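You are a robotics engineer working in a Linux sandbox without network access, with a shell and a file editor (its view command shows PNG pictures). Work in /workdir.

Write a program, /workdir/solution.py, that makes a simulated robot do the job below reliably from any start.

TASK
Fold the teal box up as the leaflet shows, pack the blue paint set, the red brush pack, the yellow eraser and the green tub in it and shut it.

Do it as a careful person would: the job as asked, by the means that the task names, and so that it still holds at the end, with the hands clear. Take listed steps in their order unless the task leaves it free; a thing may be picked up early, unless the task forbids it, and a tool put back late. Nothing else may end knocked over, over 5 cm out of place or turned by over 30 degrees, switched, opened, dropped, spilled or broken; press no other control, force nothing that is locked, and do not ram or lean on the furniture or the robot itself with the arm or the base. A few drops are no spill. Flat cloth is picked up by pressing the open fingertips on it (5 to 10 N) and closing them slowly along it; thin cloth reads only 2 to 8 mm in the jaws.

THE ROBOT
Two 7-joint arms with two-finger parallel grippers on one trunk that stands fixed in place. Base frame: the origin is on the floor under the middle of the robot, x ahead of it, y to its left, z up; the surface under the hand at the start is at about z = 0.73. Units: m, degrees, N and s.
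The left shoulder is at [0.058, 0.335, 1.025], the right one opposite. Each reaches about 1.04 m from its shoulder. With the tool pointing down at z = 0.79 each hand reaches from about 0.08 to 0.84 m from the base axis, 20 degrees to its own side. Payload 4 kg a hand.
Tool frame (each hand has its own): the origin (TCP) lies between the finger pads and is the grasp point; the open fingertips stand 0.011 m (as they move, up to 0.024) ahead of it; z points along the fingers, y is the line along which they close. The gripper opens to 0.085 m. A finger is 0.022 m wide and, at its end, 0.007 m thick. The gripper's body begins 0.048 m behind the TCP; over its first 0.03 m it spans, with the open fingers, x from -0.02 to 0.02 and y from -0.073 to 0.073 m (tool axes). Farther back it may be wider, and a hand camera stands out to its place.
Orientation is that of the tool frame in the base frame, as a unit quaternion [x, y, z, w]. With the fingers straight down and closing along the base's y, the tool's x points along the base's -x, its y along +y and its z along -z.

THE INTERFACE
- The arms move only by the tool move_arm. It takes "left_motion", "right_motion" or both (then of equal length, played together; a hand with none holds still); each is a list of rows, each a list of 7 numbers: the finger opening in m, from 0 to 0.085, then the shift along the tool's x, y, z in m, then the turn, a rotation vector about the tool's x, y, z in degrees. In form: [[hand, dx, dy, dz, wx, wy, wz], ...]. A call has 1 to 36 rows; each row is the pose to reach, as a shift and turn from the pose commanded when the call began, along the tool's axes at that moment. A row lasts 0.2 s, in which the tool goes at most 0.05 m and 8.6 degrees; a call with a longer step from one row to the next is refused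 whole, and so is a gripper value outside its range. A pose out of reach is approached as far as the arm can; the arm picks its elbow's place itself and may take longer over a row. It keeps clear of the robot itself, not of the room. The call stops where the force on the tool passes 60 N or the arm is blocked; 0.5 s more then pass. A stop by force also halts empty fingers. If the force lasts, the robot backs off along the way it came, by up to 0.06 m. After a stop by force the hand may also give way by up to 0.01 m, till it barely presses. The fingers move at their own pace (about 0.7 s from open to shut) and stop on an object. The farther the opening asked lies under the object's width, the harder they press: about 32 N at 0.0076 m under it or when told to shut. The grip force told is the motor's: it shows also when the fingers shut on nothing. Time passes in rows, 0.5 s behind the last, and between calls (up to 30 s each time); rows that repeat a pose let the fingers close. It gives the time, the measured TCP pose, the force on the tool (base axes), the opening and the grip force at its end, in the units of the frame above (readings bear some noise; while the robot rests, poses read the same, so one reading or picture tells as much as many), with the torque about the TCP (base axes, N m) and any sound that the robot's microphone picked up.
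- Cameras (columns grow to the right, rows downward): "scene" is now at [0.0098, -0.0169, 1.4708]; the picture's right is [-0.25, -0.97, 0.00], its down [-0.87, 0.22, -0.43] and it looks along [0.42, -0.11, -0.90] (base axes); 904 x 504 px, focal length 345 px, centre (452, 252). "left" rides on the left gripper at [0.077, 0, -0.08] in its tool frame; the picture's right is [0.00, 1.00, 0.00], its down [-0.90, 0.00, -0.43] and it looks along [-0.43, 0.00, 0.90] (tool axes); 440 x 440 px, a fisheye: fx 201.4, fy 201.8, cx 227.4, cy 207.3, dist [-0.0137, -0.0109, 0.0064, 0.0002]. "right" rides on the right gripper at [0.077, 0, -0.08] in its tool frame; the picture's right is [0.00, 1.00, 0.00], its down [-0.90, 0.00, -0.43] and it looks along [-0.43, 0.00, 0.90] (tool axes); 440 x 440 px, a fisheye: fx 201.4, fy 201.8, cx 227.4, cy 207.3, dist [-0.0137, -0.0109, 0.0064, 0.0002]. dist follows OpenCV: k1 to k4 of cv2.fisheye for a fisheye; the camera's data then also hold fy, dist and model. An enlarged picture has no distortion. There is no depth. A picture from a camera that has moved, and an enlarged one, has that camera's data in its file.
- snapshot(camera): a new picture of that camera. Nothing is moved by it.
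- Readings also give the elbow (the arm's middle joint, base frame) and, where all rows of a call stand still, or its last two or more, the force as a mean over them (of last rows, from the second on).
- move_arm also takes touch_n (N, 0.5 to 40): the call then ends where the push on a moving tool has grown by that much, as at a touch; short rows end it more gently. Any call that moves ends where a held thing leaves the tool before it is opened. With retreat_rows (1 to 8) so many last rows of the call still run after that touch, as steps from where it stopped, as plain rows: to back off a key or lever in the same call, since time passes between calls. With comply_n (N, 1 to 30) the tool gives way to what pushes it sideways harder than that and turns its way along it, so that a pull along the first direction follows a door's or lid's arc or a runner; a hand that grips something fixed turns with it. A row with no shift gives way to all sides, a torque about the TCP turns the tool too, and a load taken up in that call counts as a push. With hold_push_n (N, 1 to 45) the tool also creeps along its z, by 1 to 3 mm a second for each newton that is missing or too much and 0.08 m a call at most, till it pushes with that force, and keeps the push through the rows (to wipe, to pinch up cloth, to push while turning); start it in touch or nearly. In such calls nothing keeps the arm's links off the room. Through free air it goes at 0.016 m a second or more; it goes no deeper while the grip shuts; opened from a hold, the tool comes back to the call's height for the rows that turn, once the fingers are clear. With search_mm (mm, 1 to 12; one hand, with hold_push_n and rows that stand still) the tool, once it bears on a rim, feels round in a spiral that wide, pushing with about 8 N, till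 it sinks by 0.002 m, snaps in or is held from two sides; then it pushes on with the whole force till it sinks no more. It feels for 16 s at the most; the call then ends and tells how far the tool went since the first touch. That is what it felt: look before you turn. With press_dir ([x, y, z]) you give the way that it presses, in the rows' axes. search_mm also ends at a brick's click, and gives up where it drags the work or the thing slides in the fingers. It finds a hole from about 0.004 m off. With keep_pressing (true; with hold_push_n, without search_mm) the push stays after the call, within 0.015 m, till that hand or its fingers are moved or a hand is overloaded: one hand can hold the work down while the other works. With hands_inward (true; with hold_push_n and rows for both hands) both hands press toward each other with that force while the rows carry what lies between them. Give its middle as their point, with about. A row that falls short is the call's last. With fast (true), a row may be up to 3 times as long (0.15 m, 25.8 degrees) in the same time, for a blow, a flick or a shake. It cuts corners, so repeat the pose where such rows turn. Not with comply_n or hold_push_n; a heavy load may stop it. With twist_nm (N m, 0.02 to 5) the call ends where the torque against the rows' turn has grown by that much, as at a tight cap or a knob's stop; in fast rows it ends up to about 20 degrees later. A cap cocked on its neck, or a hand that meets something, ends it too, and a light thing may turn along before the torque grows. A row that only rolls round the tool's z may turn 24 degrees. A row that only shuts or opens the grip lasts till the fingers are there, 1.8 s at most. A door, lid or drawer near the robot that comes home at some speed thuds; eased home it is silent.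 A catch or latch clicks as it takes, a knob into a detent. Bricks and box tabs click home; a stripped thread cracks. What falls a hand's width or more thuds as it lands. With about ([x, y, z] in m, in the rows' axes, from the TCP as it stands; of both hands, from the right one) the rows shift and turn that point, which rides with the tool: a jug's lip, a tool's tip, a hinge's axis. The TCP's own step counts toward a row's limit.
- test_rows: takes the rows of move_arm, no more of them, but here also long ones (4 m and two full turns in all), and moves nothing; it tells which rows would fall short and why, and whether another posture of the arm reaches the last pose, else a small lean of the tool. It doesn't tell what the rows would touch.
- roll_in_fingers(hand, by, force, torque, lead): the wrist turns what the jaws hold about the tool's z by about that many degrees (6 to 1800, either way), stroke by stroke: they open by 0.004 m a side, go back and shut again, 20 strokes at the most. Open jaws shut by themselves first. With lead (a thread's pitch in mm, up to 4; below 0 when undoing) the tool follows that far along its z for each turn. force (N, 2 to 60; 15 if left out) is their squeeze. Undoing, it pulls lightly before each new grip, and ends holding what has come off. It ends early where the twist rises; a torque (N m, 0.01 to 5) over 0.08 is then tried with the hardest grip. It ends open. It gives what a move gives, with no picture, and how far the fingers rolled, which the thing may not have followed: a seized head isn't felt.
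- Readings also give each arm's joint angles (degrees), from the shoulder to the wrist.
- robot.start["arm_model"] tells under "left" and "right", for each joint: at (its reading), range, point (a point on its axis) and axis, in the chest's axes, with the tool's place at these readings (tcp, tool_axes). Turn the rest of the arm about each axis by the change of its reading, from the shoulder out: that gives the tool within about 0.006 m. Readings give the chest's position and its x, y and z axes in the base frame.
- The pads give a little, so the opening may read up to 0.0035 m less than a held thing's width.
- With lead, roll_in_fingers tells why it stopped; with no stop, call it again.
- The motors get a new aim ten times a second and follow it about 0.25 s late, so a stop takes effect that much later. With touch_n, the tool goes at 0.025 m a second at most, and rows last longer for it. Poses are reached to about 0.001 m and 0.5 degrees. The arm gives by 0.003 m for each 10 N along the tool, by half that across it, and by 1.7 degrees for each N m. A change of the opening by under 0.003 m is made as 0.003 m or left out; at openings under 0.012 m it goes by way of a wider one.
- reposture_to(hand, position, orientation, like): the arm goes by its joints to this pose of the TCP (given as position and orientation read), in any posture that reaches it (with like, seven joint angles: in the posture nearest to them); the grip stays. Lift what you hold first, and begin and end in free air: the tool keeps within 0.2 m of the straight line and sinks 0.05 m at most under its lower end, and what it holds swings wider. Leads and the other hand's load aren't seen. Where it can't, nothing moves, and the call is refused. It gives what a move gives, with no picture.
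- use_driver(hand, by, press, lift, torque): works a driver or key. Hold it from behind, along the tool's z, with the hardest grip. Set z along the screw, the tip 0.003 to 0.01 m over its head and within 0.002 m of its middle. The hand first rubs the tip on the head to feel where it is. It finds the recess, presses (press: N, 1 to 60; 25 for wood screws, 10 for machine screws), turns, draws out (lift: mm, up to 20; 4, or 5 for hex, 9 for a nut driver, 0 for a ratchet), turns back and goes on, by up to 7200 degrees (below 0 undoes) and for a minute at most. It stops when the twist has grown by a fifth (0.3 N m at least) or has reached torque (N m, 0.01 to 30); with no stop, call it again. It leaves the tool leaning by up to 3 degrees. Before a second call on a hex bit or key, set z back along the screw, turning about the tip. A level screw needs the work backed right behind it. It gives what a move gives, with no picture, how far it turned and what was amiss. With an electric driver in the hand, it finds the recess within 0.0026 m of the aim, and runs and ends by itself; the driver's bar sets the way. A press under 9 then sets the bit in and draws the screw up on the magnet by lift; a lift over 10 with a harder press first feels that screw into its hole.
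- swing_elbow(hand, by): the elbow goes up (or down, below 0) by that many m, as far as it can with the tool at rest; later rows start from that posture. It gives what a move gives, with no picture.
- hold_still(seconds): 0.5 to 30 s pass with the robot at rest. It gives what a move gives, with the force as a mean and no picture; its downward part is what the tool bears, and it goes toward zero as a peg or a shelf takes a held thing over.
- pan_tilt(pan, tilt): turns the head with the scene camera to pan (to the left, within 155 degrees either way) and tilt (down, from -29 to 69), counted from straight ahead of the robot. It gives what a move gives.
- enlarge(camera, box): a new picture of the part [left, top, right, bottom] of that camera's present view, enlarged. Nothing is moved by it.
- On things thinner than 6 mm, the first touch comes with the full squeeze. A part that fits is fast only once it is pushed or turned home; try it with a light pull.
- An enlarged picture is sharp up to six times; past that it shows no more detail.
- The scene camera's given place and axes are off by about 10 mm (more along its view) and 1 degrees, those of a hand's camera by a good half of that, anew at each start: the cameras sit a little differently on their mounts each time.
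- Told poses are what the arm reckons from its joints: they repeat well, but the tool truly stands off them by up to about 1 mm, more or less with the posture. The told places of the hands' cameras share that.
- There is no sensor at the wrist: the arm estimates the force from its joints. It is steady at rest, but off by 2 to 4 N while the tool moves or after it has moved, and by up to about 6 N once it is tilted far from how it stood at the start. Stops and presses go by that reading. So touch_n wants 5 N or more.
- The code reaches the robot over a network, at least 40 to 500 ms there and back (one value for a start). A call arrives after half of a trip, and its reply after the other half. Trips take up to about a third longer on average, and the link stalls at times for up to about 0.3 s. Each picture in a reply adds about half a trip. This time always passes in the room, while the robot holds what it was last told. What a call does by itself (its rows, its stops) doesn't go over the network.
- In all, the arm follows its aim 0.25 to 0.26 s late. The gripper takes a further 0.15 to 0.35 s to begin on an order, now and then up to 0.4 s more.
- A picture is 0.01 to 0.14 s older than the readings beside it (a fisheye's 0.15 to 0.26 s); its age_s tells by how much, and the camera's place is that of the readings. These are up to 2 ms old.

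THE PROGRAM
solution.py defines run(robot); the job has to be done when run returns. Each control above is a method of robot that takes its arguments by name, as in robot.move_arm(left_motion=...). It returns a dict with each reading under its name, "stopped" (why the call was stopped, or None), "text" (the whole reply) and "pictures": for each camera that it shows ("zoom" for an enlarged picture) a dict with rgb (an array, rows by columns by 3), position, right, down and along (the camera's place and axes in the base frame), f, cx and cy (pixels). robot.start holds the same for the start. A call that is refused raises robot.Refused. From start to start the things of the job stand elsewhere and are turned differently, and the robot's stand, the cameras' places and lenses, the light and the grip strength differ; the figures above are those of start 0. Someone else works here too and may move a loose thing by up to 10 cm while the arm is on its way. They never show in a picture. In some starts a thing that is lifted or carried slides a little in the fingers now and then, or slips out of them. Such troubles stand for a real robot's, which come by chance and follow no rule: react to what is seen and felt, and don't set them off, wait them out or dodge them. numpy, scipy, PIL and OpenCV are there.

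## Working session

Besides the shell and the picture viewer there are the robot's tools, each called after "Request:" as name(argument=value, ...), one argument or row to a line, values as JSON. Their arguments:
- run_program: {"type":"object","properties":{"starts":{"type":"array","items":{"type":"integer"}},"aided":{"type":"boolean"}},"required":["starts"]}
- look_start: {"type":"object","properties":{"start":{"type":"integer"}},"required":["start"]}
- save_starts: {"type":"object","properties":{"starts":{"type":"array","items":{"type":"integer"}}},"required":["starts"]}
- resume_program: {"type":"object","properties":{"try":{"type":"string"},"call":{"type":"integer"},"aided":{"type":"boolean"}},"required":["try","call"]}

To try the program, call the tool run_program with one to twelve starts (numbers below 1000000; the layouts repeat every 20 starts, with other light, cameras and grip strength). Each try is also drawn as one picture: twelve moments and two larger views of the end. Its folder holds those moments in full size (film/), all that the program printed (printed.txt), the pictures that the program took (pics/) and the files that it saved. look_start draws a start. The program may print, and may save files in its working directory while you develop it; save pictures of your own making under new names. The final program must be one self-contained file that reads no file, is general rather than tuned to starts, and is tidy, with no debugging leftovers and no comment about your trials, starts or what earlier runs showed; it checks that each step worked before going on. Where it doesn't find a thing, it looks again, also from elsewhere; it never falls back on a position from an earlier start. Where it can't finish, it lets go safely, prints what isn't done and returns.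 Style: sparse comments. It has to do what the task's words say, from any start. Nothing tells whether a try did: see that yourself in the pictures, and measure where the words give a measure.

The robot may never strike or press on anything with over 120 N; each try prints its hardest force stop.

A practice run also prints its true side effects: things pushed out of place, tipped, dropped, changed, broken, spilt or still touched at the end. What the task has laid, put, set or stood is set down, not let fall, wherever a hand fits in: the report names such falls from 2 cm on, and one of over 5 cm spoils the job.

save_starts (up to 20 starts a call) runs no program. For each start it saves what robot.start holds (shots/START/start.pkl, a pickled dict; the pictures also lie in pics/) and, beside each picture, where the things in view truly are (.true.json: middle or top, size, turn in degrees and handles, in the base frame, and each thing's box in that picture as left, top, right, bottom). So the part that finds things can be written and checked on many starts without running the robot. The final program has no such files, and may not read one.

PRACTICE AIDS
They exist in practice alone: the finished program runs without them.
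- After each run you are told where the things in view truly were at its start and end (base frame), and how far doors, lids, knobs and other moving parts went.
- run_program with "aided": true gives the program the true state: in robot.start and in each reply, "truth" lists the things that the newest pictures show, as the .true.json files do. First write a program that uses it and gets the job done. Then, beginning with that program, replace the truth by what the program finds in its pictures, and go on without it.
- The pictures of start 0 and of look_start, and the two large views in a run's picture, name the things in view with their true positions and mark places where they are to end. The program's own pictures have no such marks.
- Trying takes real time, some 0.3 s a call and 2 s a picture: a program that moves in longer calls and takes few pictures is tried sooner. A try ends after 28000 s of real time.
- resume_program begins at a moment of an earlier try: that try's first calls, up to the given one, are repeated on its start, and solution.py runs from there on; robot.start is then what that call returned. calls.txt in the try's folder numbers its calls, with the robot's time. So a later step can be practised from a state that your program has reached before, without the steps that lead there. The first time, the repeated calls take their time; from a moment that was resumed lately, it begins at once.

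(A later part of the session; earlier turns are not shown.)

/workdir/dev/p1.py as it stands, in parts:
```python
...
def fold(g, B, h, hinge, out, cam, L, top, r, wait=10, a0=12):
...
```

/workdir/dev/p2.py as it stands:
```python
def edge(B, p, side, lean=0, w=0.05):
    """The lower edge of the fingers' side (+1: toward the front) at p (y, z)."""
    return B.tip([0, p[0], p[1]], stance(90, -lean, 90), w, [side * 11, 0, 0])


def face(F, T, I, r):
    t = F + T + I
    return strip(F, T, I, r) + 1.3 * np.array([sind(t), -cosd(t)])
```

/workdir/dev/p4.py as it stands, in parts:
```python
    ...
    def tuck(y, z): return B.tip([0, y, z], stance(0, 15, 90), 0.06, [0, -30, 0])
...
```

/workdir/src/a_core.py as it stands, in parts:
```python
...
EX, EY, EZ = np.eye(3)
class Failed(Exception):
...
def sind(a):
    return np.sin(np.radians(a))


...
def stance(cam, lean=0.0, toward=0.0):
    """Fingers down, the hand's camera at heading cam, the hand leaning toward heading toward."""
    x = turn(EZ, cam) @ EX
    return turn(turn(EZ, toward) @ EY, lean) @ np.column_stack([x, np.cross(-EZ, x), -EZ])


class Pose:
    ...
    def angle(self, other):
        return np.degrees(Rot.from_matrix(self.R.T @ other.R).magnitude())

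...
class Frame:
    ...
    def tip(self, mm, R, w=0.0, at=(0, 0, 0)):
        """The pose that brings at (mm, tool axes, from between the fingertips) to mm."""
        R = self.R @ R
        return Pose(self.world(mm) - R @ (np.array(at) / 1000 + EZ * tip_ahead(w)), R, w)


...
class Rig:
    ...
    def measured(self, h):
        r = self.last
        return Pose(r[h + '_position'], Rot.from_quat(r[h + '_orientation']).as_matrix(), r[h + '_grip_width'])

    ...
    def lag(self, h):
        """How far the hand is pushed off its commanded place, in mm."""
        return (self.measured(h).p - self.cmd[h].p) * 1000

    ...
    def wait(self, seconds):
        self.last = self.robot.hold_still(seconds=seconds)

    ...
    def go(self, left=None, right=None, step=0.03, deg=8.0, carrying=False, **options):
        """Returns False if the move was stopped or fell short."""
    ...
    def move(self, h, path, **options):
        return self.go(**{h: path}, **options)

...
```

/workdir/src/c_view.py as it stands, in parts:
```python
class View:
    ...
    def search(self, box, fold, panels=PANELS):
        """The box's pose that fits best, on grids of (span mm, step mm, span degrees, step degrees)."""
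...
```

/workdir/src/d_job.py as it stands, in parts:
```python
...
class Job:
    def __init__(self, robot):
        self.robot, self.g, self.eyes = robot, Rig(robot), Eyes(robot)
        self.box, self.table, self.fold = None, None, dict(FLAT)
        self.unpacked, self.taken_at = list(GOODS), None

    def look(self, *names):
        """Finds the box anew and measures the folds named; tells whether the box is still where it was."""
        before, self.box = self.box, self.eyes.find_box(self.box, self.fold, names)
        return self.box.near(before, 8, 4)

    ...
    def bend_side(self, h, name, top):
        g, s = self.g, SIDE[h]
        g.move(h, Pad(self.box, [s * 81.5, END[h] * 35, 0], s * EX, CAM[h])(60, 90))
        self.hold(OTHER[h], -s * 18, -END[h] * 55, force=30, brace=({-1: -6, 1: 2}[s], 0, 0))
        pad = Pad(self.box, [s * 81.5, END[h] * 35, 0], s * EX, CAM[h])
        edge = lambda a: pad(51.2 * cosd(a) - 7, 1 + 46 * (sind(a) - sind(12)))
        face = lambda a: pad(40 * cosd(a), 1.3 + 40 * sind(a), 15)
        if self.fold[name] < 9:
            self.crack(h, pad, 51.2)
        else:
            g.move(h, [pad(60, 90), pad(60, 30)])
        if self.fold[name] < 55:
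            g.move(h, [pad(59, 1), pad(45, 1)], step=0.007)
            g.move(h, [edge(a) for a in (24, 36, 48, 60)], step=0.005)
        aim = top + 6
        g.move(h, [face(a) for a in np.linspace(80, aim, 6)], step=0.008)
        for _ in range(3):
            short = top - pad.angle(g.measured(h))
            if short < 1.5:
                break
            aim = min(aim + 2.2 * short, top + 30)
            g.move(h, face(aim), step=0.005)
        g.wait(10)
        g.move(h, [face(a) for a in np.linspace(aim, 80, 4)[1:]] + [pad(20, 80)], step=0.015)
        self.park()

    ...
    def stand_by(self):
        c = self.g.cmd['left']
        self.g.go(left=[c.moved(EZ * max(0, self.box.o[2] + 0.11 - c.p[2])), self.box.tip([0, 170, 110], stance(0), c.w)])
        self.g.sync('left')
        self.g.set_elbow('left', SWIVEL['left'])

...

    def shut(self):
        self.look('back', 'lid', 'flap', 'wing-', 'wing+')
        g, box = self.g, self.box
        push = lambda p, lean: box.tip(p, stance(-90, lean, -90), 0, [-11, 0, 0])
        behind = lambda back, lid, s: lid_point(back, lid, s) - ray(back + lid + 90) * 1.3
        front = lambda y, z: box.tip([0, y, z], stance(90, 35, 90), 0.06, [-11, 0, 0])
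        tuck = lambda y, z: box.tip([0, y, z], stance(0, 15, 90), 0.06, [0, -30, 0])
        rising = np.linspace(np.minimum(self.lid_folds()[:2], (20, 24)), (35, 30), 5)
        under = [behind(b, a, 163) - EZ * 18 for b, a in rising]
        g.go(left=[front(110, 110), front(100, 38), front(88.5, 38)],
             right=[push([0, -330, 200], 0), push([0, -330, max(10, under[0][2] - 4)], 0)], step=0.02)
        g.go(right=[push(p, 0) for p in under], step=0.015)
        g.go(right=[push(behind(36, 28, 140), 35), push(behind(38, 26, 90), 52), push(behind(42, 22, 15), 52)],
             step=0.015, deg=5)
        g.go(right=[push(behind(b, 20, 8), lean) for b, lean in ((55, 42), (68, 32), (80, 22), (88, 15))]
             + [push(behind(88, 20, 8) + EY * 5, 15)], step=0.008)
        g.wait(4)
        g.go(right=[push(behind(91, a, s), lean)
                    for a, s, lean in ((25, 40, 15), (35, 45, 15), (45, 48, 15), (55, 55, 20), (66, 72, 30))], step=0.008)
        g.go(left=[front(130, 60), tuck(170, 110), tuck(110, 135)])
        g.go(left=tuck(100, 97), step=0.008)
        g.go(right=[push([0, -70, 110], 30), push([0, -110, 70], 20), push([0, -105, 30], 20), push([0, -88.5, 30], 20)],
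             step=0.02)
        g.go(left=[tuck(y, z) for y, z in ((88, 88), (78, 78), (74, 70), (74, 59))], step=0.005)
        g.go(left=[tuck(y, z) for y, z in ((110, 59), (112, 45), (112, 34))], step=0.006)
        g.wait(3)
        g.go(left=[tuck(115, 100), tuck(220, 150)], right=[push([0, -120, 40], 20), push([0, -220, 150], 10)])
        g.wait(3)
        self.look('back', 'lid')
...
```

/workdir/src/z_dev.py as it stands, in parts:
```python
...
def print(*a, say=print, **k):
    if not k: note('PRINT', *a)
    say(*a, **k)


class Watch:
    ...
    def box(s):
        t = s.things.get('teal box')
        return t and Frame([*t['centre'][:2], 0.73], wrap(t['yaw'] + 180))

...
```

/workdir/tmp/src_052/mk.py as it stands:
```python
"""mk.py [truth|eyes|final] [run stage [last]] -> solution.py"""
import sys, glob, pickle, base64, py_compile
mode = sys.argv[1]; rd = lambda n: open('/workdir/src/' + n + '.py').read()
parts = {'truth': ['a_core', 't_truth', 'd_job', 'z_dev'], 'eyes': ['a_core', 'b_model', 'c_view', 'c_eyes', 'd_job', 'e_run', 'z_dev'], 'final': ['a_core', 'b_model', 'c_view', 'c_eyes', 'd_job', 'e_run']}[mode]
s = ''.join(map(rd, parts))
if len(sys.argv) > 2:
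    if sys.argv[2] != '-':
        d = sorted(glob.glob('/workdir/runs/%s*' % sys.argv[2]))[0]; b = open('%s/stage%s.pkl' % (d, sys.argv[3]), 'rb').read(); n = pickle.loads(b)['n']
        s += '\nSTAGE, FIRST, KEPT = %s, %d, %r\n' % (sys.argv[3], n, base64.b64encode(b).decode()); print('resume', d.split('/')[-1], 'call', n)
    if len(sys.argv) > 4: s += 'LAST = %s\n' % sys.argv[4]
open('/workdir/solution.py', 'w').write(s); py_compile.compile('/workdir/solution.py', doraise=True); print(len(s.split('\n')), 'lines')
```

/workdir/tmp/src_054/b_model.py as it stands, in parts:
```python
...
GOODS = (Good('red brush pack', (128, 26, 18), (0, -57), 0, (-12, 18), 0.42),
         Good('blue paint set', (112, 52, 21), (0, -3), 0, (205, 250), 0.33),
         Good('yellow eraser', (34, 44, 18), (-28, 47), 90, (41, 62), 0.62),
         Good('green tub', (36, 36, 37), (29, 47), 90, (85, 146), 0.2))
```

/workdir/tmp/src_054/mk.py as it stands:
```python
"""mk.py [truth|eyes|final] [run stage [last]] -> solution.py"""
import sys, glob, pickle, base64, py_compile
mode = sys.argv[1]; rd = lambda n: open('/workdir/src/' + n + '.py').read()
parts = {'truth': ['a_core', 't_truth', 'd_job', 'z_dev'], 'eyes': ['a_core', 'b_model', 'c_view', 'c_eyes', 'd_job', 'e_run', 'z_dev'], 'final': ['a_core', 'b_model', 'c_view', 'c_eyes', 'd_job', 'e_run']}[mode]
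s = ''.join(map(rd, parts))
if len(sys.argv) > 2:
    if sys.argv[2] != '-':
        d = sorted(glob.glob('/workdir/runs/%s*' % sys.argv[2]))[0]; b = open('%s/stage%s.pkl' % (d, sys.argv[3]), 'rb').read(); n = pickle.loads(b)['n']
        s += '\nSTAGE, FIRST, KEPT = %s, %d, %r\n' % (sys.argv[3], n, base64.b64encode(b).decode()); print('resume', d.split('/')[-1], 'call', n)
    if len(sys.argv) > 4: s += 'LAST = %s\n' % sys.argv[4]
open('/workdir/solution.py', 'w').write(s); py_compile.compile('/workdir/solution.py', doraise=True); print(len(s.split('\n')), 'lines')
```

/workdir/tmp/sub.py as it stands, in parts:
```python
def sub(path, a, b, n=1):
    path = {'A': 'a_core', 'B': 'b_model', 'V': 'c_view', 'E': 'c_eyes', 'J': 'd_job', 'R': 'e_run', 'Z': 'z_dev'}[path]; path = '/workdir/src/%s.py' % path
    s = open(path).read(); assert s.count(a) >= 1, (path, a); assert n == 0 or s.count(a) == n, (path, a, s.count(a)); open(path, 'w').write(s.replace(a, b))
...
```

```bash
cd /workdir && cat src/z_dev.py
```

```text
import pickle, sys, traceback, time
SHORT = {'right side': 'S-', 'left side': 'S+', 'right front ear': 'EF-', 'left front ear': 'EF+', 'right back ear': 'EB-', 'left back ear': 'EB+',
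         'front wall': 'F', 'wall top': 'T', 'inner wall': 'I', 'back wall': 'B', 'lid': 'L', 'lid flap': 'P', 'right lid wing': 'W-', 'left lid wing': 'W+'}
CENTRES = np.array([[0.525, -0.21], [0.472, -0.249], [0.481, -0.108], [0.49, -0.135], [0.392, -0.167], [0.39, -0.053], [0.444, -0.288], [0.497, -0.15], [0.465, -0.171], [0.501, -0.201],
                    [0.537, -0.136], [0.552, -0.187], [0.511, -0.265], [0.443, -0.16], [0.559, -0.168], [0.504, -0.079], [0.35, -0.144], [0.498, -0.18], [0.564, -0.194], [0.52, -0.163]])


def note(*a):
    with open('log.txt', 'a') as f: print(*a, file=f)


def print(*a, say=print, **k):
    if not k: note('PRINT', *a)
    say(*a, **k)


class Watch:
    """Logs every call; keeps the truth of aided runs."""
    def __init__(s, robot):
        s.r, s.seen, s.things, s.n, s.job, s.shown, s.cpu = robot, {}, {}, globals().get('FIRST', 0), None, {}, time.process_time()
        s.absorb(robot.start); s.first = s.box(); s.idx = []

    def absorb(s, r):
        for t in r.get('truth') or []: s.things[t['name']] = t

    def box(s):
        t = s.things.get('teal box')
        return t and Frame([*t['centre'][:2], 0.73], wrap(t['yaw'] + 180))

    def layout(s): return int(np.argmin(np.linalg.norm(CENTRES - s.first.o[:2], axis=1)))

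    def line(s, k, r, kw):
        fr = [f for f in traceback.extract_stack()[:-2] if f.name not in ('go', 'go2', 'move', 'both', 'wait', 'run', '<module>', 'zoom', 'reposture', 'call', 'play', 'find_box', 'look', 'look2', 'view', 'hand_view', '<lambda>', 'attempt', 'play2') and f.filename == run.__code__.co_filename]
        out = '%3d %s:%d' % (s.n, fr[-1].name if fr else '', fr[-1].lineno if fr else 0)
        B = s.job and s.job.box or s.box()
        if 'clock' in r and B:
            out += ' t%.0f' % r['clock']
            for h in HANDS:
                F = np.array(r[h + '_wrist_force']) @ B.R
                if h + '_motion' not in kw and kw.get('hand') != h and (np.linalg.norm(F - s.shown.get(h, 0)) < 4): continue
                s.shown[h] = F
                R = Rot.from_quat(r[h + '_orientation']).as_matrix(); w = r[h + '_grip_width']
                tip = B.local(r[h + '_position'] + R[:, 2] * tip_ahead(w)); e = B.local(r[h + '_position']) - B.local(s.job.g.cmd[h].p)
                sw = min(range(-90, 91, 2), key=lambda a: np.linalg.norm(elbow(h, Pose(r[h + '_position'], R, 0), a) - r[h + '_elbow']))
                out += ' %s%d(%.0f,%.0f,%.1f)' % (h[0].upper(), sw, *tip) + (' ELBOW%.2f' % r['left_elbow'][1] if h == 'left' and r['left_elbow'][1] > 0.385 else '') + (' J7=%.0f' % r[h + '_joint angles'][6] if abs(r[h + '_joint angles'][6]) > 160 else '') + (' e(%.0f,%.0f,%.0f)' % tuple(e) if np.abs(e).max() > 1.5 else '') + (' F(%.0f,%.0f,%.0f)' % tuple(F) if np.abs(F).max() > 4.5 else '') + ' w%.1f' % (w * 1000) + (' g%.0f' % r[h + '_grasp_force'] if r[h + '_grasp_force'] > 2 else '')
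        else: out += ' ' + k[:4]
        T = s.box()
        if T and B and r.get('truth'):
            d = B.local(T.o); a = wrap(T.yaw - B.yaw); tl = s.things['teal box']['tilt']
            now = np.r_[d[:2], a, tl]
            if np.abs(now - s.shown.get('box', 0)).max() > 1.4: s.shown['box'] = now; out += ' box(%.0f,%.0f y%.0f t%.0f)' % tuple(now)
            for t in r['truth']:
                n = SHORT.get(t['name'][9:])
                if n and 'now' in t and abs(t['now'] - s.shown.get(n, 0)) > 1.5:
                    s.shown[n] = t['now']; out += ' %s%.0f' % (n + ' ' * (len(n) > 1), t['now'])
        if r.get('stopped'): out += ' STOP ' + re.sub(r'stopped in |\(| hand\)|the ', '', str(r['stopped']))[:44]
        for key in r:
            if (key.startswith('hardest') or 'sound' in key or 'heard' in key) and s.seen.get(key) != r[key]:
                s.seen[key] = r[key]; out += ' !! %s %s' % (key[:14], r[key])
        note(out, *[l[:150] for l in r['text'].split('\n') if 'clock' in r and l.split(':')[0] not in r and not l.startswith('stopped') and 'times; it has' not in l and l.strip()])

    def __getattr__(s, k):
        f = getattr(s.r, k)
        if not callable(f) or k == 'Refused': return f
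        def call(**kw):
            r = f(**kw); s.n += 1; s.absorb(r); s.line(k, r, kw)
            for name, p in (r.get('pictures') or {}).items():
                s.idx.append(dict(n=s.n, name=name, kw=kw, cam={a: b for a, b in p.items() if a != 'rgb'}, things=dict(s.things), fresh=[t['name'] for t in r.get('truth') or []],
                                  last={a: b for a, b in s.job.g.last.items() if a.startswith(HANDS)}, where=[x.name for x in traceback.extract_stack()[-6:-1]]))
            return r
        return call


def run(robot):
    robot = Watch(robot); job = robot.job = Job(robot)
    spy(job, robot)
    first = globals().get('STAGE', 0)
    if first:
        job.g.wait(0.5); restore(job)
    try:
        for i, (_, step) in list(enumerate(STEPS))[first:globals().get('LAST', 99)]:
            note('== stage %d %s (after call %d)' % (i, step.__name__, robot.n))
            pickle.dump(keep(job), open('stage%d.pkl' % i, 'wb'))
            if first: step(job)
            elif not attempt(job, step): print('GAVE UP', step.__name__); break
        if robot.things and job.fold['back'] > 70:
            for t in (0.5, 30):
                job.g.wait(t); robot.snapshot(camera='scene'); note('END', t, state(robot))
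    except Failed as e:
        print('FAILED', e)
    except Exception:
        note(traceback.format_exc()); print(traceback.format_exc()[-400:])
    pickle.dump(robot.idx, open('index.pkl', 'wb'))


def state(robot):
    T = lambda n: robot.things.get('teal box ' + n, {})
    return ' '.join('%s %.1f' % (SHORT[n], T(n).get('now', -99)) for n in ('back wall', 'lid', 'lid flap', 'right lid wing', 'left lid wing', 'right side', 'left side')) + ' lid z %.1f' % (T('lid').get('centre', [0] * 3)[2] * 1000 - 730)


def keep(job):
    plain = lambda v: ('Frame', v.o.tolist(), v.yaw) if isinstance(v, Frame) else v
    return dict(n=job.robot.n, box=plain(job.box), fold=job.fold, cmd={h: (q.p.tolist(), q.R.tolist(), q.w) for h, q in job.g.cmd.items()}, things=job.robot.things,
                error={c: e.tolist() for c, e in job.eyes.error.items()}, table=job.table and {k: v.astype(np.float32) if isinstance(v, np.ndarray) else v for k, v in vars(job.table).items() if k != 'blank'} if job.fold['side-'] < 10 else None)


def restore(job):
    import base64
    k = pickle.loads(base64.b64decode(KEPT))
    job.box, job.fold = k['box'] and Frame(*k['box'][1:]), k['fold']
    job.g.cmd = {h: Pose(p, np.array(R), w) for h, (p, R, w) in k['cmd'].items()}
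    job.robot.things = {**k['things'], **job.robot.things}
    job.eyes.error = {c: np.array(e) for c, e in k['error'].items()}; job.eyes.scene = job.eyes.view('scene')
    if k['table']: job.table = Table.__new__(Table); vars(job.table).update(k['table'])


TRUE = {'side-': 'right side', 'side+': 'left side', 'front ear-': 'right front ear', 'front ear+': 'left front ear', 'back ear-': 'right back ear',
        'back ear+': 'left back ear', 'front': 'front wall', 'top': 'wall top', 'inner': 'inner wall', 'back': 'back wall', 'lid': 'lid',
        'flap': 'lid flap', 'wing-': 'right lid wing', 'wing+': 'left lid wing'}


def spy(job, robot):
    play = job.g.play
    def play2(rows, options):
        why = play(rows, options)
        if why == 'out of reach':
            m = {h + '_motion': [[0.03, *map(float, job.g.measured(h).R.T @ (p[-1].p - job.g.measured(h).p)), *map(float, Rot.from_matrix(job.g.measured(h).R.T @ p[-1].R).as_rotvec(degrees=True))]] for h, p in rows.items()}
            note('    SHORT', {h: np.round(job.g.last[h + '_joint angles']).tolist() for h in rows}, robot.test_rows(**m)['text'][:400].replace('\n', ' '))
        return why
    job.g.play = play2
    go, drops = job.g.go, dict(globals().get('DROPS', {}))
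    def go2(left=None, right=None, **kw):
        name = job.unpacked and job.unpacked[0].name.split()[1]
        if kw.get('carrying') and isinstance(left, list) and len(left) == 3 and name in drops:
            y = drops.pop(name); q = left[2].moved(job.box.R @ EY * (y - job.unpacked[0].place[1]) / 1000); note('    DROP', name, y)
            go(left=left[:2] + [q]); go(left=[q.moved(w=q.w + 0.02)] * 4); job.g.cmd['left'] = q.moved(w=q.w + 0.02); go(left=q); robot.snapshot(camera='scene')
            t = robot.things[job.unpacked[0].name]; note('    lies', job.box.local(t['centre']).round(), 'tilt', t.get('tilt'), 'yaw', t['yaw']); return False
        return go(left, right, **kw)
    job.g.go = go2
    look, good, held = job.look, job.eyes.find_good, job.eyes.find_held
    def look2(*names):
        t = time.process_time(); r = look(*names); T = robot.box(); out = ''
        if T:
            d = job.box.local(T.o); a = wrap(T.yaw - job.box.yaw)
            if np.abs(d[:2]).max() > 2.4 or abs(a) > 1.6: out += ' ERR(%.0f,%.0f y%.0f)' % (*d[:2], a)
        for n in names: out += ' %s %.0f/%.0f' % (SHORT[TRUE[n]], job.fold[n], robot.things.get('teal box ' + TRUE[n], {}).get('now', -99))
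        if out or not r: note('    saw%s%s' % (out, '' if r else ' MOVED to %.3f %.3f %.0f' % (*job.box.o[:2], job.box.yaw)))
        return r
    def tell(g, at, what):
        t = robot.things.get(g.name)
        note('    %s %s' % (what, g.name), at and '%s z%.0f' % (job.box.local(at.o)[:2].round(), job.box.local(at.o)[2]),
             'err %s y%.0f foot%.0f' % (((at.o[:2] - t['centre'][:2]) * 1000).round(), wrap(at.yaw - t['yaw'] + 90 * ('eraser' in g.name), 180), t['foot_top_z'][0] * 1000 - 730) if t and at else '')
    def good2(g, view, z, *a):
        s = good(g, view, z, *a); tell(g, s and s.at, 'good m%.1f%s' % (s.misfit, ' FELL' * (s.size != g.size)) if s else 'good'); return s
    def held2(g, view, h):
        at = held(g, view, h); tell(g, at, 'held' + ' (unseen)' * (at is h.at)); return at
    job.look, job.eyes.find_good, job.eyes.find_held = look2, good2, held2
```

```bash
cd /workdir && for d in runs/054* runs/055* runs/059* runs/060*; do echo "$(basename $d): $(grep -a 'saw S- [0-9/]* S+' $d/log.txt | tail -1) | $(grep -a 'saw EB-' $d/log.txt | tail -1) | $(grep -a 'saw B.*W-.*W+' $d/log.txt | head -1)"; grep -a 'shut:' $d/log.txt | grep -a 'EB\|F(' | head -3 | cut -c1-200; done
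```

```text
054_start10:     saw S- 86/86 S+ 87/87 |     saw EB- 92/91 EB+ 92/91 |     saw B 12/10 L 15/17 P 80/80 W- 88/88 W+ 89/88
379 shut:1219 t844 L(0,46,66.5) w60.8 B87 P92 EB- 89 L82 EB+ 89
054_start12:  |  | 
054_start4:     saw S- 87/87 S+ 87/87 |     saw EB- 94/92 EB+ 92/91 |     saw B 9/9 L 18/18 P 80/80 W- 88/87 W+ 87/87
312 shut:1219 t802 L(1,46,66.9) w60.8 B86 P94 L82 EB+ 89 EB- 89
054_start7:  |  |     saw B 12/12 L 9/9 P 80/81 W- 87/86 W+ 88/87
424 shut:1208 t966 L(2,105,30.9) e(2,7,-1) F(-1,6,2) w60.5 R(1,-150,40.9) e(1,-11,2) F(-2,-9,6) w0.0 g16 box(-2,8 y0 t0) L16 B0
425 shut:1210 t969 R(0,-97,61.6) e(0,-4,4) F(-3,-4,8) w0.0 g16 box(-2,5 y0 t0) L64
446 shut:1210 t1028 R(1,-95,62.5) e(1,-2,5) F(-1,-4,12) w0.0 g10 box(-1,3 y1 t0) B76 L56 EB+ 106 EB- 107
055_start0:     saw S- 90/91 S+ 88/87 |     saw EB- 92/91 EB+ 92/91 |     saw B 13/12 L 18/19 P 80/80 W- 88/87 W+ 89/88
055_start12:     saw S- 87/88 S+ 87/87 |     saw EB- 92/91 EB+ 91/90 |     saw B 14/12 L 14/16 P 80/80 W- 88/87 W+ 88/87
335 shut:1268 t853 L30(1,45,66.7) w60.1 B87 P95 L82 EB- 89
055_start16:     saw S- 88/88 S+ 88/88 |     saw EB- 93/92 EB+ 91/91 |     saw B 14/13 L 16/16 P 81/81 W- 89/88 W+ 89/88
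300 shut:1268 t744 L30(0,46,66.7) w60.9 B86 P92 EB- 89 L82
055_start17:     saw S- 87/88 S+ 87/86 |     saw EB- 92/91 EB+ 92/92 |     saw B 12/13 L 16/16 P 80/80 W- 85/84 W+ 88/88
055_start2:     saw S- 87/88 S+ 86/85 |     saw EB- 93/91 EB+ 91/91 |     saw B 13/13 L 18/17 P 80/80 W- 87/87 W+ 87/87
059_start23:     saw S- 88/88 S+ 87/86 |     saw EB- 92/91 EB+ 91/90 |     saw B 12/11 L 17/18 P 72/72 W- 88/87 W+ 87/86
059_start25:     saw S- 88/88 S+ 88/88 |     saw EB- 93/92 EB+ 92/91 |     saw B 12/13 L 19/18 P 72/72 W- 87/87 W+ 87/87
381 shut:1306 t966 L22(-0,46,66.4) F(-3,3,7) w61.1 B86 P92 L82 EB+ 89 EB- 89
059_start26:     saw S- 89/89 S+ 86/86 |     saw EB- 93/92 EB+ 92/91 |     saw B 13/12 L 17/18 P 72/72 W- 87/86 W+ 87/87
306 shut:1306 t742 L22(1,46,66.8) w60.4 B86 P94 EB- 89 L82
059_start28:     saw S- 87/87 S+ 88/87 |     saw EB- 93/92 EB+ 92/92 |     saw B 13/13 L 17/18 P 72/72 W- 89/88 W+ 88/88
302 shut:1306 t864 L40(1,47,67.4) e(1,2,0) w60.7 B86 P93 L82 EB+ 89 EB- 89
059_start29:     saw S- 88/88 S+ 87/87 |     saw EB- 93/92 EB+ 91/90 |     saw B 12/12 L 18/18 P 72/72 W- 87/86 W+ 87/86
333 shut:1306 t787 L36(1,46,68.3) F(1,5,1) w60.4 B87 P94 L81
334 shut:1307 t790 L34(-0,82,42.5) w59.7 box(-1,5 y1 t0) B90 P89 EB- 90 L91
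059_start31:     saw S- 87/87 S+ 88/87 |     saw EB- 92/92 EB+ 90/89 | 
060_start33:     saw S- 87/88 S+ 88/87 |     saw EB- 92/91 EB+ 91/91 |     saw B 14/12 L 17/18 P 72/72 W- 87/86 W+ 87/86
314 shut:1322 t813 L14(0,46,67.6) w60.5 P94 B86 EB- 89 L82 EB+ 89
060_start35:     saw S- 88/88 S+ 88/88 |     saw EB- 93/92 EB+ 91/90 |     saw B 10/10 L 21/21 P 72/72 W- 87/86 W+ 86/86
313 shut:1322 t866 L14(1,46,67.2) w61.2 B86 P93 L82 EB- 89
060_start38:     saw S- 90/90 S+ 87/86 |     saw EB- 93/92 EB+ 91/90 |     saw B 10/9 L 17/18 P 72/72 W- 88/87 W+ 87/86
310 shut:1316 t744 R18(-0,-29,76.7) F(3,-5,1) w0.0 g18 L68
314 shut:1322 t756 L16(-0,46,67.5) w59.9 B86 P92 EB- 89 L82
060_start39:     saw S- 88/88 S+ 87/86 |     saw EB- 93/92 EB+ 92/92 |     saw B 11/10 L 17/18 P 72/72 W- 88/87 W+ 88/87
060_start43:     saw S- 89/89 S+ 88/88 |     saw EB- 94/93 EB+ 90/90 |     saw B 12/12 L 18/18 P 72/72 W- 88/87 W+ 88/87
306 shut:1322 t760 L16(-0,45,67.4) w60.8 B86 P94 L82 EB- 89
060_start51:     saw S- 91/92 S+ 88/87 |     saw EB- 92/92 EB+ 92/91 |     saw B 10/9 L 14/15 P 72/72 W- 87/86 W+ 87/86
295 shut:1316 t770 L14(5,115,31.0) e(5,17,-1) F(0,20,6) w62.5 g5 R12(8,-46,83.2) e(7,-16,7) F(0,-25,14) w0.0 g12 box(6,19 y1 t0) L40 EB- 107 EB+ 106 W- 84
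296 shut:1318 t772 L14(-1,138,57.7) e(-0,63,-88) w59.6 R14(3,-31,82.4) e(3,-2,6) w0.0 g12 box(2,37 y1 t0) EB- 101 EB+ 101 STOP row 3 left: held thing left tool; commanded 
297 shut:1318 t773 R14(2,-32,80.5) e(2,-2,4) F(3,-2,8) w0.0 g12 EB- 96 EB+ 96
```

```bash
cd /workdir && cat > tmp/t20.py <<'E'
import glob,re,sys
for d in sorted(glob.glob('runs/05[459]*')+glob.glob('runs/06*')):
    L=open(d+'/log.txt',errors='ignore').read().split('\n')
    out=[]
    for S in ('S-','S+'):
        seq=[]
        for l in L:
            if l.startswith('== stage 4'): break
            m=re.search(re.escape(S)+r' (-?\d+)(/\d+)?',l)
            if m and int(m.group(1))>70: seq.append(m.group(1)+(m.group(2) or '')) if ('saw' in l or int(m.group(1))>100) else 0
        out.append(' '.join(seq))
    print(d[5:].replace('_start','/'),' | '.join(out), 'sweeps',sum('roll_front' in l and 'L' in l and '(0,18' in l.replace('(-0,18','(0,18').replace('(1,18','(0,18').replace('(-1,18','(0,18') for l in L))
E
python3 tmp/t20.py
```

```text
054/10 136 141 144 85/85 82/82 83/83 86/86 | 137 142 145 86/86 82/82 82/82 87/87 sweeps 1
054/12  |  sweeps 0
054/4 137 142 145 86/86 83/83 83/83 87/87 | 137 142 145 86/86 84/84 83/83 87/87 sweeps 1
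054/7 138 144 147 87/87 83/84 84/84 88/88 | 135 138 141 83/83 81/81 81/81 84/84 sweeps 3
055/0 139 145 152 90/90 85/85 87/87 90/91 | 137 142 146 87/86 84/84 84/83 88/87 sweeps 2
055/12 137 143 146 87/87 84/84 84/84 87/88 | 136 141 145 86/86 83/83 83/83 87/87 sweeps 1
055/16 137 143 147 87/87 85/84 84/84 88/88 | 137 143 147 87/87 84/84 85/85 88/88 sweeps 1
055/17 136 143 147 87/87 82/82 84/85 87/88 | 136 140 144 86/86 82/81 82/82 87/86 sweeps 1
055/2 137 143 146 87/87 83/83 85/84 87/88 | 136 140 143 85/85 80/80 82/82 86/85 sweeps 2
059/23 138 144 147 87/87 85/85 85/84 88/88 | 136 141 144 86/86 82/82 83/83 87/86 sweeps 3
059/25 138 143 147 87/87 84/84 85/85 88/88 | 137 143 147 87/87 85/84 85/84 88/88 sweeps 2
059/26 138 144 150 88/89 85/85 85/85 89/89 | 136 141 144 85/85 81/80 83/83 86/86 sweeps 2
059/28 137 143 146 87/87 83/83 84/84 87/87 | 136 142 146 87/86 84/84 83/83 88/87 sweeps 1
059/29 137 143 147 87/87 84/84 84/84 88/88 | 136 142 145 86/86 82/82 84/84 87/87 sweeps 3
059/31 137 142 145 86/86 83/83 83/83 87/87 | 136 142 146 87/86 83/83 85/84 88/87 sweeps 2
060/33 137 143 146 87/87 83/83 84/84 87/88 | 137 142 146 87/86 83/83 83/83 88/87 sweeps 2
060/35 138 144 148 88/88 85/85 85/84 88/88 | 137 143 147 87/87 84/84 85/84 88/88 sweeps 2
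060/38 139 145 151 89/89 86/86 86/86 90/90 | 136 141 145 86/86 83/82 82/82 87/86 sweeps 2
060/39 138 144 147 87/87 84/84 84/84 88/88 | 136 141 144 86/86 83/83 82/81 87/86 sweeps 1
060/43 138 144 150 88/88 85/85 85/85 89/89 | 137 143 147 87/87 84/84 85/85 88/88 sweeps 1
060/51 139 145 153 90/91 87/87 86/86 91/92 | 136 142 146 87/86 83/82 84/83 88/87 sweeps 1
```

```bash
cd /workdir && cat src/a_core.py | sed -n 60,211p; cat tmp/sub.py; sed -n 1,60p src/c_eyes.py
```

```text
        return self.moved(-self.R[:, 2] * d, w)

    def angle(self, other):
        return np.degrees(Rot.from_matrix(self.R.T @ other.R).magnitude())

    def toward(self, other, t):
        r = Rot.from_matrix(self.R.T @ other.R).as_rotvec()
        return Pose(self.p + (other.p - self.p) * t, self.R @ Rot.from_rotvec(r * t).as_matrix(), other.w)


class Frame:
    def __init__(self, o, yaw):
        self.o, self.yaw, self.R = np.array(o, float), yaw, turn(EZ, yaw)

    def world(self, mm):
        return self.o + np.asarray(mm, float) @ self.R.T / 1000

    def local(self, p):
        return (np.asarray(p) - self.o) @ self.R * 1000

    def toward(self, other, t):
        return Frame(self.o + (other.o - self.o) * t, self.yaw + wrap(other.yaw - self.yaw) * t)

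    def near(self, other, mm, deg=180, period=360):
        return np.linalg.norm(self.local(other.o)[:2]) < mm and abs(wrap(self.yaw - other.yaw, period)) <= deg

    def tip(self, mm, R, w=0.0, at=(0, 0, 0)):
        """The pose that brings at (mm, tool axes, from between the fingertips) to mm."""
        R = self.R @ R
        return Pose(self.world(mm) - R @ (np.array(at) / 1000 + EZ * tip_ahead(w)), R, w)


def elbow(h, pose, swivel):
    """Where the elbow is when it is swung swivel degrees outward from its highest place."""
    arm = pose.backed(0.31).p - SHOULDER[h]
    reach, out = np.linalg.norm(arm), np.cross(EZ, arm) / np.linalg.norm(arm[:2])
    along = min(0.421, (reach ** 2 + 0.421 ** 2 - 0.314 ** 2) / 2 / reach)
    side = np.cross(arm / reach, out) * cosd(swivel) + out * END[h] * sind(swivel)
    return SHOULDER[h] + arm / reach * along + side * np.sqrt(0.421 ** 2 - along ** 2)


class Rig:
    """Moves the hands through absolute poses."""

    def __init__(self, robot):
        self.robot, self.last = robot, robot.start
        self.cmd = {h: self.measured(h) for h in HANDS}

    def measured(self, h):
        r = self.last
        return Pose(r[h + '_position'], Rot.from_quat(r[h + '_orientation']).as_matrix(), r[h + '_grip_width'])

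    def force(self, h):
        return np.array(self.last[h + '_wrist_force'])

    def lag(self, h):
        """How far the hand is pushed off its commanded place, in mm."""
        return (self.measured(h).p - self.cmd[h].p) * 1000

    def sync(self, *hands):
        for h in hands or HANDS:
            self.cmd[h] = self.measured(h).moved(w=self.cmd[h].w)

    def wait(self, seconds):
        self.last = self.robot.hold_still(seconds=seconds)

    def rows(self, paths, step, deg):
        rows, at = {h: [] for h in paths}, self.cmd
        for i in range(max(map(len, paths.values()))):
            to = {h: p[min(i, len(p) - 1)] for h, p in paths.items()}
            n = max(max(np.linalg.norm(to[h].p - at[h].p) / step, at[h].angle(to[h]) / deg) for h in paths)
            n = max(1, int(np.ceil(n - 1e-6)))
            for h in paths:
                rows[h] += [at[h].toward(to[h], (j + 1) / n) for j in range(n)]
            at = to
        return rows

    def play(self, rows, options):
        motion = {}
        for h, poses in rows.items():
            c, self.cmd[h] = self.cmd[h], poses[-1]
            motion[h + '_motion'] = [[float(np.clip(q.w, 0, 0.085)), *map(float, c.R.T @ (q.p - c.p)),
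                                      *map(float, Rot.from_matrix(c.R.T @ q.R).as_rotvec(degrees=True))] for q in poses]
        self.last = self.robot.move_arm(**motion, **options)
        short = any(np.linalg.norm(self.lag(h)) > 8 + np.linalg.norm(self.force(h))
                    or self.measured(h).angle(self.cmd[h]) > 15 for h in rows)
        return self.last['stopped'] or short and 'out of reach'

    def go(self, left=None, right=None, step=0.03, deg=8.0, carrying=False, **options):
        """Returns False if the move was stopped or fell short."""
        paths = {h: p if isinstance(p, list) else [p] for h, p in zip(HANDS, (left, right)) if p is not None}
        for _ in range(40):
            rows, done = self.rows(paths, step, deg), 36
            why = self.play({h: r[:done] for h, r in rows.items()}, options)
            if why:
                row = re.search(r'row (\d+)', why)
                done = int(row.group(1)) - 1 if row else 0
                for h in paths:
                    self.cmd[h] = rows[h][min(done, len(rows[h]) - 1)]
                # A stop also takes the push off the hand that holds the box down.
                pressing = {h: [self.cmd[h]] for h in HANDS if h not in paths and self.lag(h)[2] > 3}
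                self.sync()
                if pressing and self.play(self.rows(pressing, 0.006, deg), {}):
                    self.sync()
                # Card that springs off a finger is told as a held thing leaving the tool.
                if carrying or 'left the tool' not in why:
                    return False
            paths = {h: r[done:] for h, r in rows.items()}
            if not any(paths.values()):
                return True
        return False

    def move(self, h, path, **options):
        return self.go(**{h: path}, **options)

    def both(self, pairs, **options):
        return self.go(**{h: [p[h] for p in pairs] for h in HANDS}, **options)

    def joints(self, h, pose, swivel, seed):
        model = self.robot.start['arm_model'][h]

        def misfit(q):
            R, t, places = np.eye(3), np.array(self.last['chest position']), []
            for point, axis, a in zip(np.array(model['point']), model['axis'], q - model['at']):
                places.append(R @ point + t)
                R = R @ turn(axis, a)
                t = places[-1] - R @ point
            twist = Rot.from_matrix(R @ np.transpose(model['tool_axes']) @ pose.R.T).as_rotvec()
            return np.r_[R @ model['tcp'] + t - pose.p, 0.3 * twist, 0.1 * (places[3] - elbow(h, pose, swivel))]

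        low, high = np.transpose(model['range'])
        return least_squares(misfit, np.clip(seed, low + 4, high - 4), bounds=(low + 3, high - 3)).x

    def reposture(self, h, pose, swivel, seed=(0, 40, 0, 90, 0, 60, 0)):
        like, quaternion = self.joints(h, pose, swivel, seed).tolist(), Rot.from_matrix(pose.R).as_quat().tolist()
        try:
            self.last = self.robot.reposture_to(hand=h, position=pose.p.tolist(), orientation=quaternion, like=like)
        except self.robot.Refused as trouble:
            print('Trouble:', trouble)
        self.sync(h)

    def swing(self, h, pose, swivel):
        """Goes a long way by the joints, so that the elbow stays off the room's wall and the wrist off its stops."""
        if np.linalg.norm(pose.p - self.cmd[h].p) > 0.06 or pose.angle(self.cmd[h]) > 30:
            self.reposture(h, pose, swivel)
        return self.move(h, pose)

    def set_elbow(self, h, swivel):
        """Swings the elbow back into place; over many moves it creeps toward the trunk and the other arm."""
        pose = self.measured(h)
        if np.linalg.norm(elbow(h, pose, swivel) - self.last[h + '_elbow']) > 0.055:
            self.reposture(h, pose, swivel, self.last[h + '_joint angles'])
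def sub(path, a, b, n=1):
    path = {'A': 'a_core', 'B': 'b_model', 'V': 'c_view', 'E': 'c_eyes', 'J': 'd_job', 'R': 'e_run', 'Z': 'z_dev'}[path]; path = '/workdir/src/%s.py' % path
    s = open(path).read(); assert s.count(a) >= 1, (path, a); assert n == 0 or s.count(a) == n, (path, a, s.count(a)); open(path, 'w').write(s.replace(a, b))
def between(path, a, b, new):
    path = {'A': 'a_core', 'B': 'b_model', 'V': 'c_view', 'E': 'c_eyes', 'J': 'd_job', 'R': 'e_run', 'Z': 'z_dev'}[path]; path = '/workdir/src/%s.py' % path
    s = open(path).read(); i = s.index(a); j = s.index(b, i) if b else len(s); open(path, 'w').write(s[:i] + new + s[j:])


class Table:
    """The table seen from above: the blank's patch, the front edge, and the room between the other things."""
    CELL, CORNER = 0.005, np.array([0.1, -0.9])

    def __init__(self, view, z):
        cells = np.moveaxis(np.indices((180, 320)), 0, -1) * self.CELL + self.CORNER
        uv = view.project(np.dstack([cells, np.full(cells.shape[:2], z)]))
        _, labels, stats, _ = cv2.connectedComponentsWithStats((view.sample(view.teal, uv) > 0.6).astype(np.uint8))
        patch = (labels == 1 + np.argmax(np.r_[stats[1:, 4], 0])).astype(np.uint8)
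        self.blank, self.z = cells[patch > 0], z
        if len(self.blank) * self.CELL ** 2 < 0.05:
            raise Failed('finding the blank')
        grown = lambda n: cv2.dilate(patch, np.ones((n, n))) > 0
        h, s, v = (view.sample(channel, uv) for channel in cv2.split(view.hsv))
        wood = [np.median(c[grown(15) & ~grown(5)]) for c in (h, s, v)]
        free = grown(5) | (abs(h - wood[0]) < 7) & (abs(s - wood[1]) < 0.14) & (v > 0.6 * wood[2])
        x, ahead = cells[:, 0, 0], abs(cells[0, :, 1]) < 0.35
        self.edge = max(x[(free[:, ahead].mean(1) < 0.5) & (x < self.blank[:, 0].mean() - 0.08)], default=x[0])
        free = cv2.morphologyEx((free | (x < self.edge + 0.02)[:, None]).astype(np.uint8), cv2.MORPH_CLOSE, np.ones((3, 3)))
        distance = lambda m: cv2.distanceTransform(m, cv2.DIST_L2, 5) * self.CELL * 1000
        self.distance = distance(free) - distance(1 - free)

    def room(self, points):
        """The distance in mm from each point to the nearest thing."""
        return map_coordinates(self.distance, ((points[:, :2] - self.CORNER) / self.CELL).T, order=1, mode='nearest')

    def guesses(self):
        centre = self.blank.mean(0)
        along = np.linalg.svd(self.blank - centre, full_matrices=False)[2][0]
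        return [Frame([*(centre + 0.066 * d), self.z], np.degrees(np.arctan2(-d[0], d[1]))) for d in (along, -along)]


class Seen:
    """A good as it lies: the middle of its foot, and its size that way up."""

    def __init__(self, at, size, misfit):
        self.at, self.size, self.misfit = at, size, misfit


class Eyes:
    # How near an edge to look (mm), the angles to try, and by how much the fold can have come undone.
    SCANS = {'side': (1.3, np.arange(-4, 125, 1.5), 45), 'front ear': (1.3, np.arange(-40, 130, 1.5), 45),
             'back ear': (1.3, np.arange(-40, 130, 1.5), 45), 'wing': (1.3, np.arange(-8, 125, 1.5), 45),
             'flap': (2, np.arange(-40, 115, 2), 45), 'back': (3, np.arange(-2, 100, 4), 120),
             'lid': (3, np.arange(-4, 100, 2), 120), 'front': (1.5, np.arange(0, 100, 2), 120)}

    def __init__(self, robot):
        self.robot, self.scene = robot, None
        self.error = {camera: np.zeros(6) for camera in ('scene', *HANDS)}

    def view(self, camera, mount=np.eye(3)):
        return View(self.robot.snapshot(camera=camera)['pictures'][camera], self.error[camera], mount)

    def zoom(self, centre, half):
        """The scene camera's view of half mm to either side of centre."""
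        size = np.array(self.scene.teal.shape[::-1])
        half = np.minimum(half * self.scene.pixels_per_mm(centre) * size / size[0], size / 2)
        middle = np.clip(self.scene.project(centre), half, size - half)
```

```bash
cd /workdir && cat > tmp/e.py <<'E'
exec(open('tmp/sub.py').read())
sub('J', """        g.wait(10)
        g.move(h, [face(a) for a in np.linspace(aim, 80, 4)[1:]]""", """        for seconds in (1.5, 1.5, 2, 4.5):
            g.wait(seconds)
            creep = pad.angle(g.measured(h)) - max(top, 146)
            if creep > 0.5:
                aim -= 1.5 * creep
                g.move(h, face(aim))
        g.move(h, [face(a) for a in np.linspace(aim, 80, 4)[1:]]""")
sub('J', """    def shut(self):
        self.look('back', 'lid', 'flap', 'wing-', 'wing+')
""", """    def ease_side(self, s):
        \"\"\"Tilts a side of the filled box outward a little, so that the lid's wing can't land on its edge.\"\"\"
        at = lambda z, w, tilt=0: self.box.tip([s * (81.5 + z * sind(tilt)), 10, z], stance(-90, tilt, 90 - 90 * s), w)
        self.g.go(left=[at(110, 0.03), at(36, 0.03)], step=0.02)
        self.g.go(left=at(36, 0.0))
        self.g.go(left=[at(36, 0.0, 3)] * 5 + [at(36, 0.03, 3)] * 4 + [at(110, 0.03)], step=0.02)

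    def shut(self):
        self.look('side-', 'side+')
        for s, name in ((-1, 'side-'), (1, 'side+')):
            if self.jammed or self.fold[name] > 89.8:
                self.stand_by()
                self.ease_side(s)
                self.stand_by()
        self.look('back', 'lid', 'flap', 'wing-', 'wing+')
""")
sub('J', """        g.go(left=[front(130, 60), tuck(170, 110), tuck(110, 135)])
""", """        self.jammed = g.lag('right') @ box.R @ EY < -8
        if self.jammed:
            raise Failed('lowering the lid')
        g.go(left=[front(130, 60), tuck(170, 110), tuck(110, 135)])
""")
sub('J', "self.unpacked, self.taken_at = list(GOODS), None", "self.unpacked, self.taken_at, self.jammed = list(GOODS), None, False")
E
python3 tmp/e.py; sed -n 1,58p src/a_core.py; sed -n 60,116p src/c_eyes.py; python3 src/mk.py eyes 060_start51 8
```

```text
"""Folds the teal box as its leaflet shows, packs the four goods and shuts it.

Box frame (mm): origin on the table under the middle of the floor, Y toward the front wall,
X along that wall and away from the robot.
"""
import re
from itertools import permutations, product

import cv2
import numpy as np
from scipy.ndimage import map_coordinates
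from scipy.optimize import least_squares
from scipy.spatial.transform import Rotation as Rot

HANDS = ('left', 'right')
END = {'left': 1, 'right': -1}
SHOULDER = {h: np.array([0.058, 0.335 * END[h], 1.025]) for h in HANDS}
EX, EY, EZ = np.eye(3)


class Failed(Exception):
    pass


def sind(a):
    return np.sin(np.radians(a))


def cosd(a):
    return np.cos(np.radians(a))


def wrap(a, period=360):
    return (a + period / 2) % period - period / 2


def turn(axis, deg):
    return Rot.from_rotvec(np.asarray(axis) / np.linalg.norm(axis) * np.radians(deg)).as_matrix()


def tip_ahead(opening):
    s = (opening / 2 - 0.0055) / 0.0575
    return 0.011 + 0.0575 * (np.sqrt(1 - s * s) - 0.766)


def stance(cam, lean=0.0, toward=0.0):
    """Fingers down, the hand's camera at heading cam, the hand leaning toward heading toward."""
    x = turn(EZ, cam) @ EX
    return turn(turn(EZ, toward) @ EY, lean) @ np.column_stack([x, np.cross(-EZ, x), -EZ])


class Pose:
    def __init__(self, p, R, w):
        self.p, self.R, self.w = np.array(p, float), R, w

    def moved(self, d=(0, 0, 0), w=None):
        return Pose(self.p + d, self.R, self.w if w is None else w)

        middle = np.clip(self.scene.project(centre), half, size - half)
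        box = [int(v) for v in (*(middle - half), *(middle + half))]
        return View(self.robot.enlarge(camera='scene', box=box)['pictures']['zoom'], self.error['scene'])

    def find_blank(self, z):
        self.scene = self.view('scene')
        guesses = Table(self.scene, z).guesses()
        return max((self.scene.refine(self.scene.search(b, FLAT), FLAT) for b in guesses), key=lambda f: f[1])[0]

    def calibrate(self, box, views):
        """Returns the blank's pose, or None if the views don't agree on it."""
        box, errors, support = calibrate(box, views)
        if min(support) < 70:
            return None
        self.error = errors
        self.scene.correct(errors['scene'])
        return box

    def find_box(self, box, fold, names):
        """Returns the box's pose and sets the folds named."""
        known = [n for n in PANELS if not any(n in descendants(m) for m in names)]
        for _ in range(3):
            view = self.zoom(box.world([0, -70, 20]), 400)
            near, support = view.refine(box, fold, (), known)
            far, more = view.refine(view.search(box, fold, known), fold, (), known)
            if more > 1.1 * support + 5 and not far.near(box, 4, 2):
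                box = far
                continue
            joint = ('back', 'lid') if 'lid' in names else ()
            for group in [joint] * bool(joint) + [(n,) for n in names if n not in joint]:
                offs, angles, undone = zip(*(self.SCANS[n.rstrip('+-')] for n in group))
                view.scan(near, fold, {n: a[a > fold[n] - u] for n, a, u in zip(group, angles, undone)}, offs[0])
            box, support = view.refine(near, fold, names)
            if support > 40:
                return box
        raise Failed('finding the box')

    def find_good(self, good, view, table, expected=None):
        """Looks for the good on the board, the table, the box's floor or its wall."""
        found = []
        for hull in view.patches(good):
            grey, teal = view.surround(hull)
            for level in (CARD, 53) if teal > 0.3 else (12 * (grey > 0.4),):
                z = table + level / 1000
                o = view.ground((hull.min(0) + hull.max(0)) / 2, z + good.size[2] / 2000, view.eye + view.R[:, 2] * 0.3)
                for size in good.postures()[:1 if level > 12 else None]:
                    for yaw in (0,) if good.round and size == good.size else (0, 45, 90, 135):
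                        at, misfit = view.fit(hull, good.corners(size), Frame([*o[:2], z], yaw))
                        away = 0 if expected is None else np.linalg.norm((at.o - expected)[:2])
                        found.append(Seen(at, size, misfit + (size != good.size or level > 12) + 8 * away))
        best = min(found, key=lambda seen: seen.misfit, default=None)
        return best if best and best.misfit < 4 else None

    def find_held(self, good, view, held):
        """Where the good is in the fingers: where it should be, unless it is clearly seen to have slid."""
        fits = [view.fit(hull, good.corners(held.size), held.at) for hull in view.patches(good)]
        return min([(held.at, 1.0)] + [f for f in fits if f[0].near(held.at, 45)], key=lambda f: f[1])[0]
resume 060_start51 call 288
1542 lines
```

```bash
cd /workdir && sed -i 's/\[s \* (81.5 + z \* sind(tilt)), 10, z\]/[s * (81.5 + z * sind(tilt)), -5, z]/' src/d_job.py && python3 src/mk.py eyes 060_start51 8 && python3 dev/dry.py 1 2>&1 | tail -5
```

```text
resume 060_start51 call 288
1542 lines
  File "/workdir/solution.py", line 1445, in __getattr__
    f = getattr(s.r, k)
AttributeError: 'Fake' object has no attribute 'test_rows'

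dry 1 2 calls, 5 s
```

Request:
resume_program(
  try="060_start51",
  call=288,
  aided=true,
)

```text
start 51: the program ran to its end; ended at 849 s after 28 calls; force stops 0; side effects: none; picture: runs/061_start51/film.png
truly, at the start (base frame, m): teal box middle [0.552, -0.188, 0.731], turned 142.0 degrees; blue paint set middle [0.643, 0.186, 0.752], turned 77.0 degrees; teal box inside top [0.551, -0.189, 0.733], turned 142.0 degrees; red brush pack middle [0.557, 0.206, 0.751], turned 77.0 degrees; yellow eraser middle [0.728, 0.124, 0.751], turned 77.0 degrees; green tub middle [0.746, 0.206, 0.76], turned 77.0 degrees; teal box right side middle [0.468, -0.121, 0.731], turned to 0.0 degrees (shut 90.0, open 0.0); teal box right front ear middle [0.538, -0.033, 0.731], turned to -0.0 degrees (shut 90.0, open 0.0); teal box front wall middle [0.622, -0.1, 0.731], turned to -0.0 degrees (shut 90.0, open 0.0); teal box wall top middle [0.64, -0.077, 0.731], turned to -0.0 degrees (shut 90.0, open 0.0); teal box inner wall middle [0.657, -0.055, 0.731], turned to -0.0 degrees (shut 90.0, open 0.0); teal box right back ear middle [0.399, -0.209, 0.731], turned to 0.0 degrees (shut 90.0, open 0.0); teal box back wall middle [0.482, -0.276, 0.731], turned to -0.0 degrees (shut 90.0, open 0.0); teal box left side middle [0.636, -0.254, 0.731], turned to -0.0 degrees (shut 90.0, open 0.0); teal box left front ear middle [0.706, -0.166, 0.731], turned to -0.0 degrees (shut 90.0, open 0.0); starter goods board middle [0.654, 0.184, 0.736], turned 77.0 degrees
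truly, at the end (base frame, m): teal box middle [0.491, -0.197, 0.731], turned 170.0 degrees; blue paint set middle [0.488, -0.198, 0.743], turned -10.0 degrees; teal box inside top [0.49, -0.198, 0.733], turned 170.0 degrees; red brush pack middle [0.477, -0.254, 0.742], turned -10.0 degrees; yellow eraser middle [0.472, -0.145, 0.742], turned -10.0 degrees; green tub middle [0.528, -0.155, 0.751], turned 35.0 degrees; teal box wall top middle [0.505, -0.114, 0.782], turned to 91.3 degrees (shut 90.0, open 0.0); teal box front wall middle [0.506, -0.111, 0.757], turned to 89.4 degrees (shut 90.0, open 0.0); teal box inner wall middle [0.504, -0.118, 0.757], turned to 87.9 degrees (shut 90.0, open 0.0); teal box lid flap middle [0.504, -0.122, 0.757], turned to 88.2 degrees (shut 90.0, open 0.0); teal box left front ear middle [0.557, -0.123, 0.757], turned to 89.6 degrees (shut 90.0, open 0.0); teal box right front ear middle [0.453, -0.105, 0.757], turned to 89.6 degrees (shut 90.0, open 0.0); teal box back wall middle [0.476, -0.282, 0.757], turned to 89.6 degrees (shut 90.0, open 0.0); teal box left back ear middle [0.529, -0.287, 0.757], turned to 91.3 degrees (shut 90.0, open 0.0); teal box right back ear middle [0.424, -0.269, 0.757], turned to 91.4 degrees (shut 90.0, open 0.0); teal box lid middle [0.49, -0.202, 0.78], turned to 91.9 degrees (shut 90.0, open 0.0)
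truly, parts that move: teal box right side turns from 90 (shut) to 0 (open) degrees: 0 at the start, 0 to 152.9 on the way, 89.3 at the end; teal box right front ear turns from 90 (shut) to 0 (open) degrees: -0 at the start, -52.6 to 153.1 on the way, 89.6 at the end; teal box front wall turns from 90 (shut) to 0 (open) degrees: -0 at the start, -0.1 to 90.6 on the way, 89.4 at the end; teal box wall top turns from 90 (shut) to 0 (open) degrees: -0 at the start, -1.5 to 96.1 on the way, 91.3 at the end; teal box inner wall turns from 90 (shut) to 0 (open) degrees: -0 at the start, -0 to 105.2 on the way, 87.9 at the end; teal box right back ear turns from 90 (shut) to 0 (open) degrees: 0 at the start, -52.5 to 155.3 on the way, 91.4 at the end; teal box back wall turns from 90 (shut) to 0 (open) degrees: -0 at the start, -0.7 to 90.5 on the way, 89.6 at the end; teal box left side turns from 90 (shut) to 0 (open) degrees: -0 at the start, -0 to 145.6 on the way, 89.4 at the end
```

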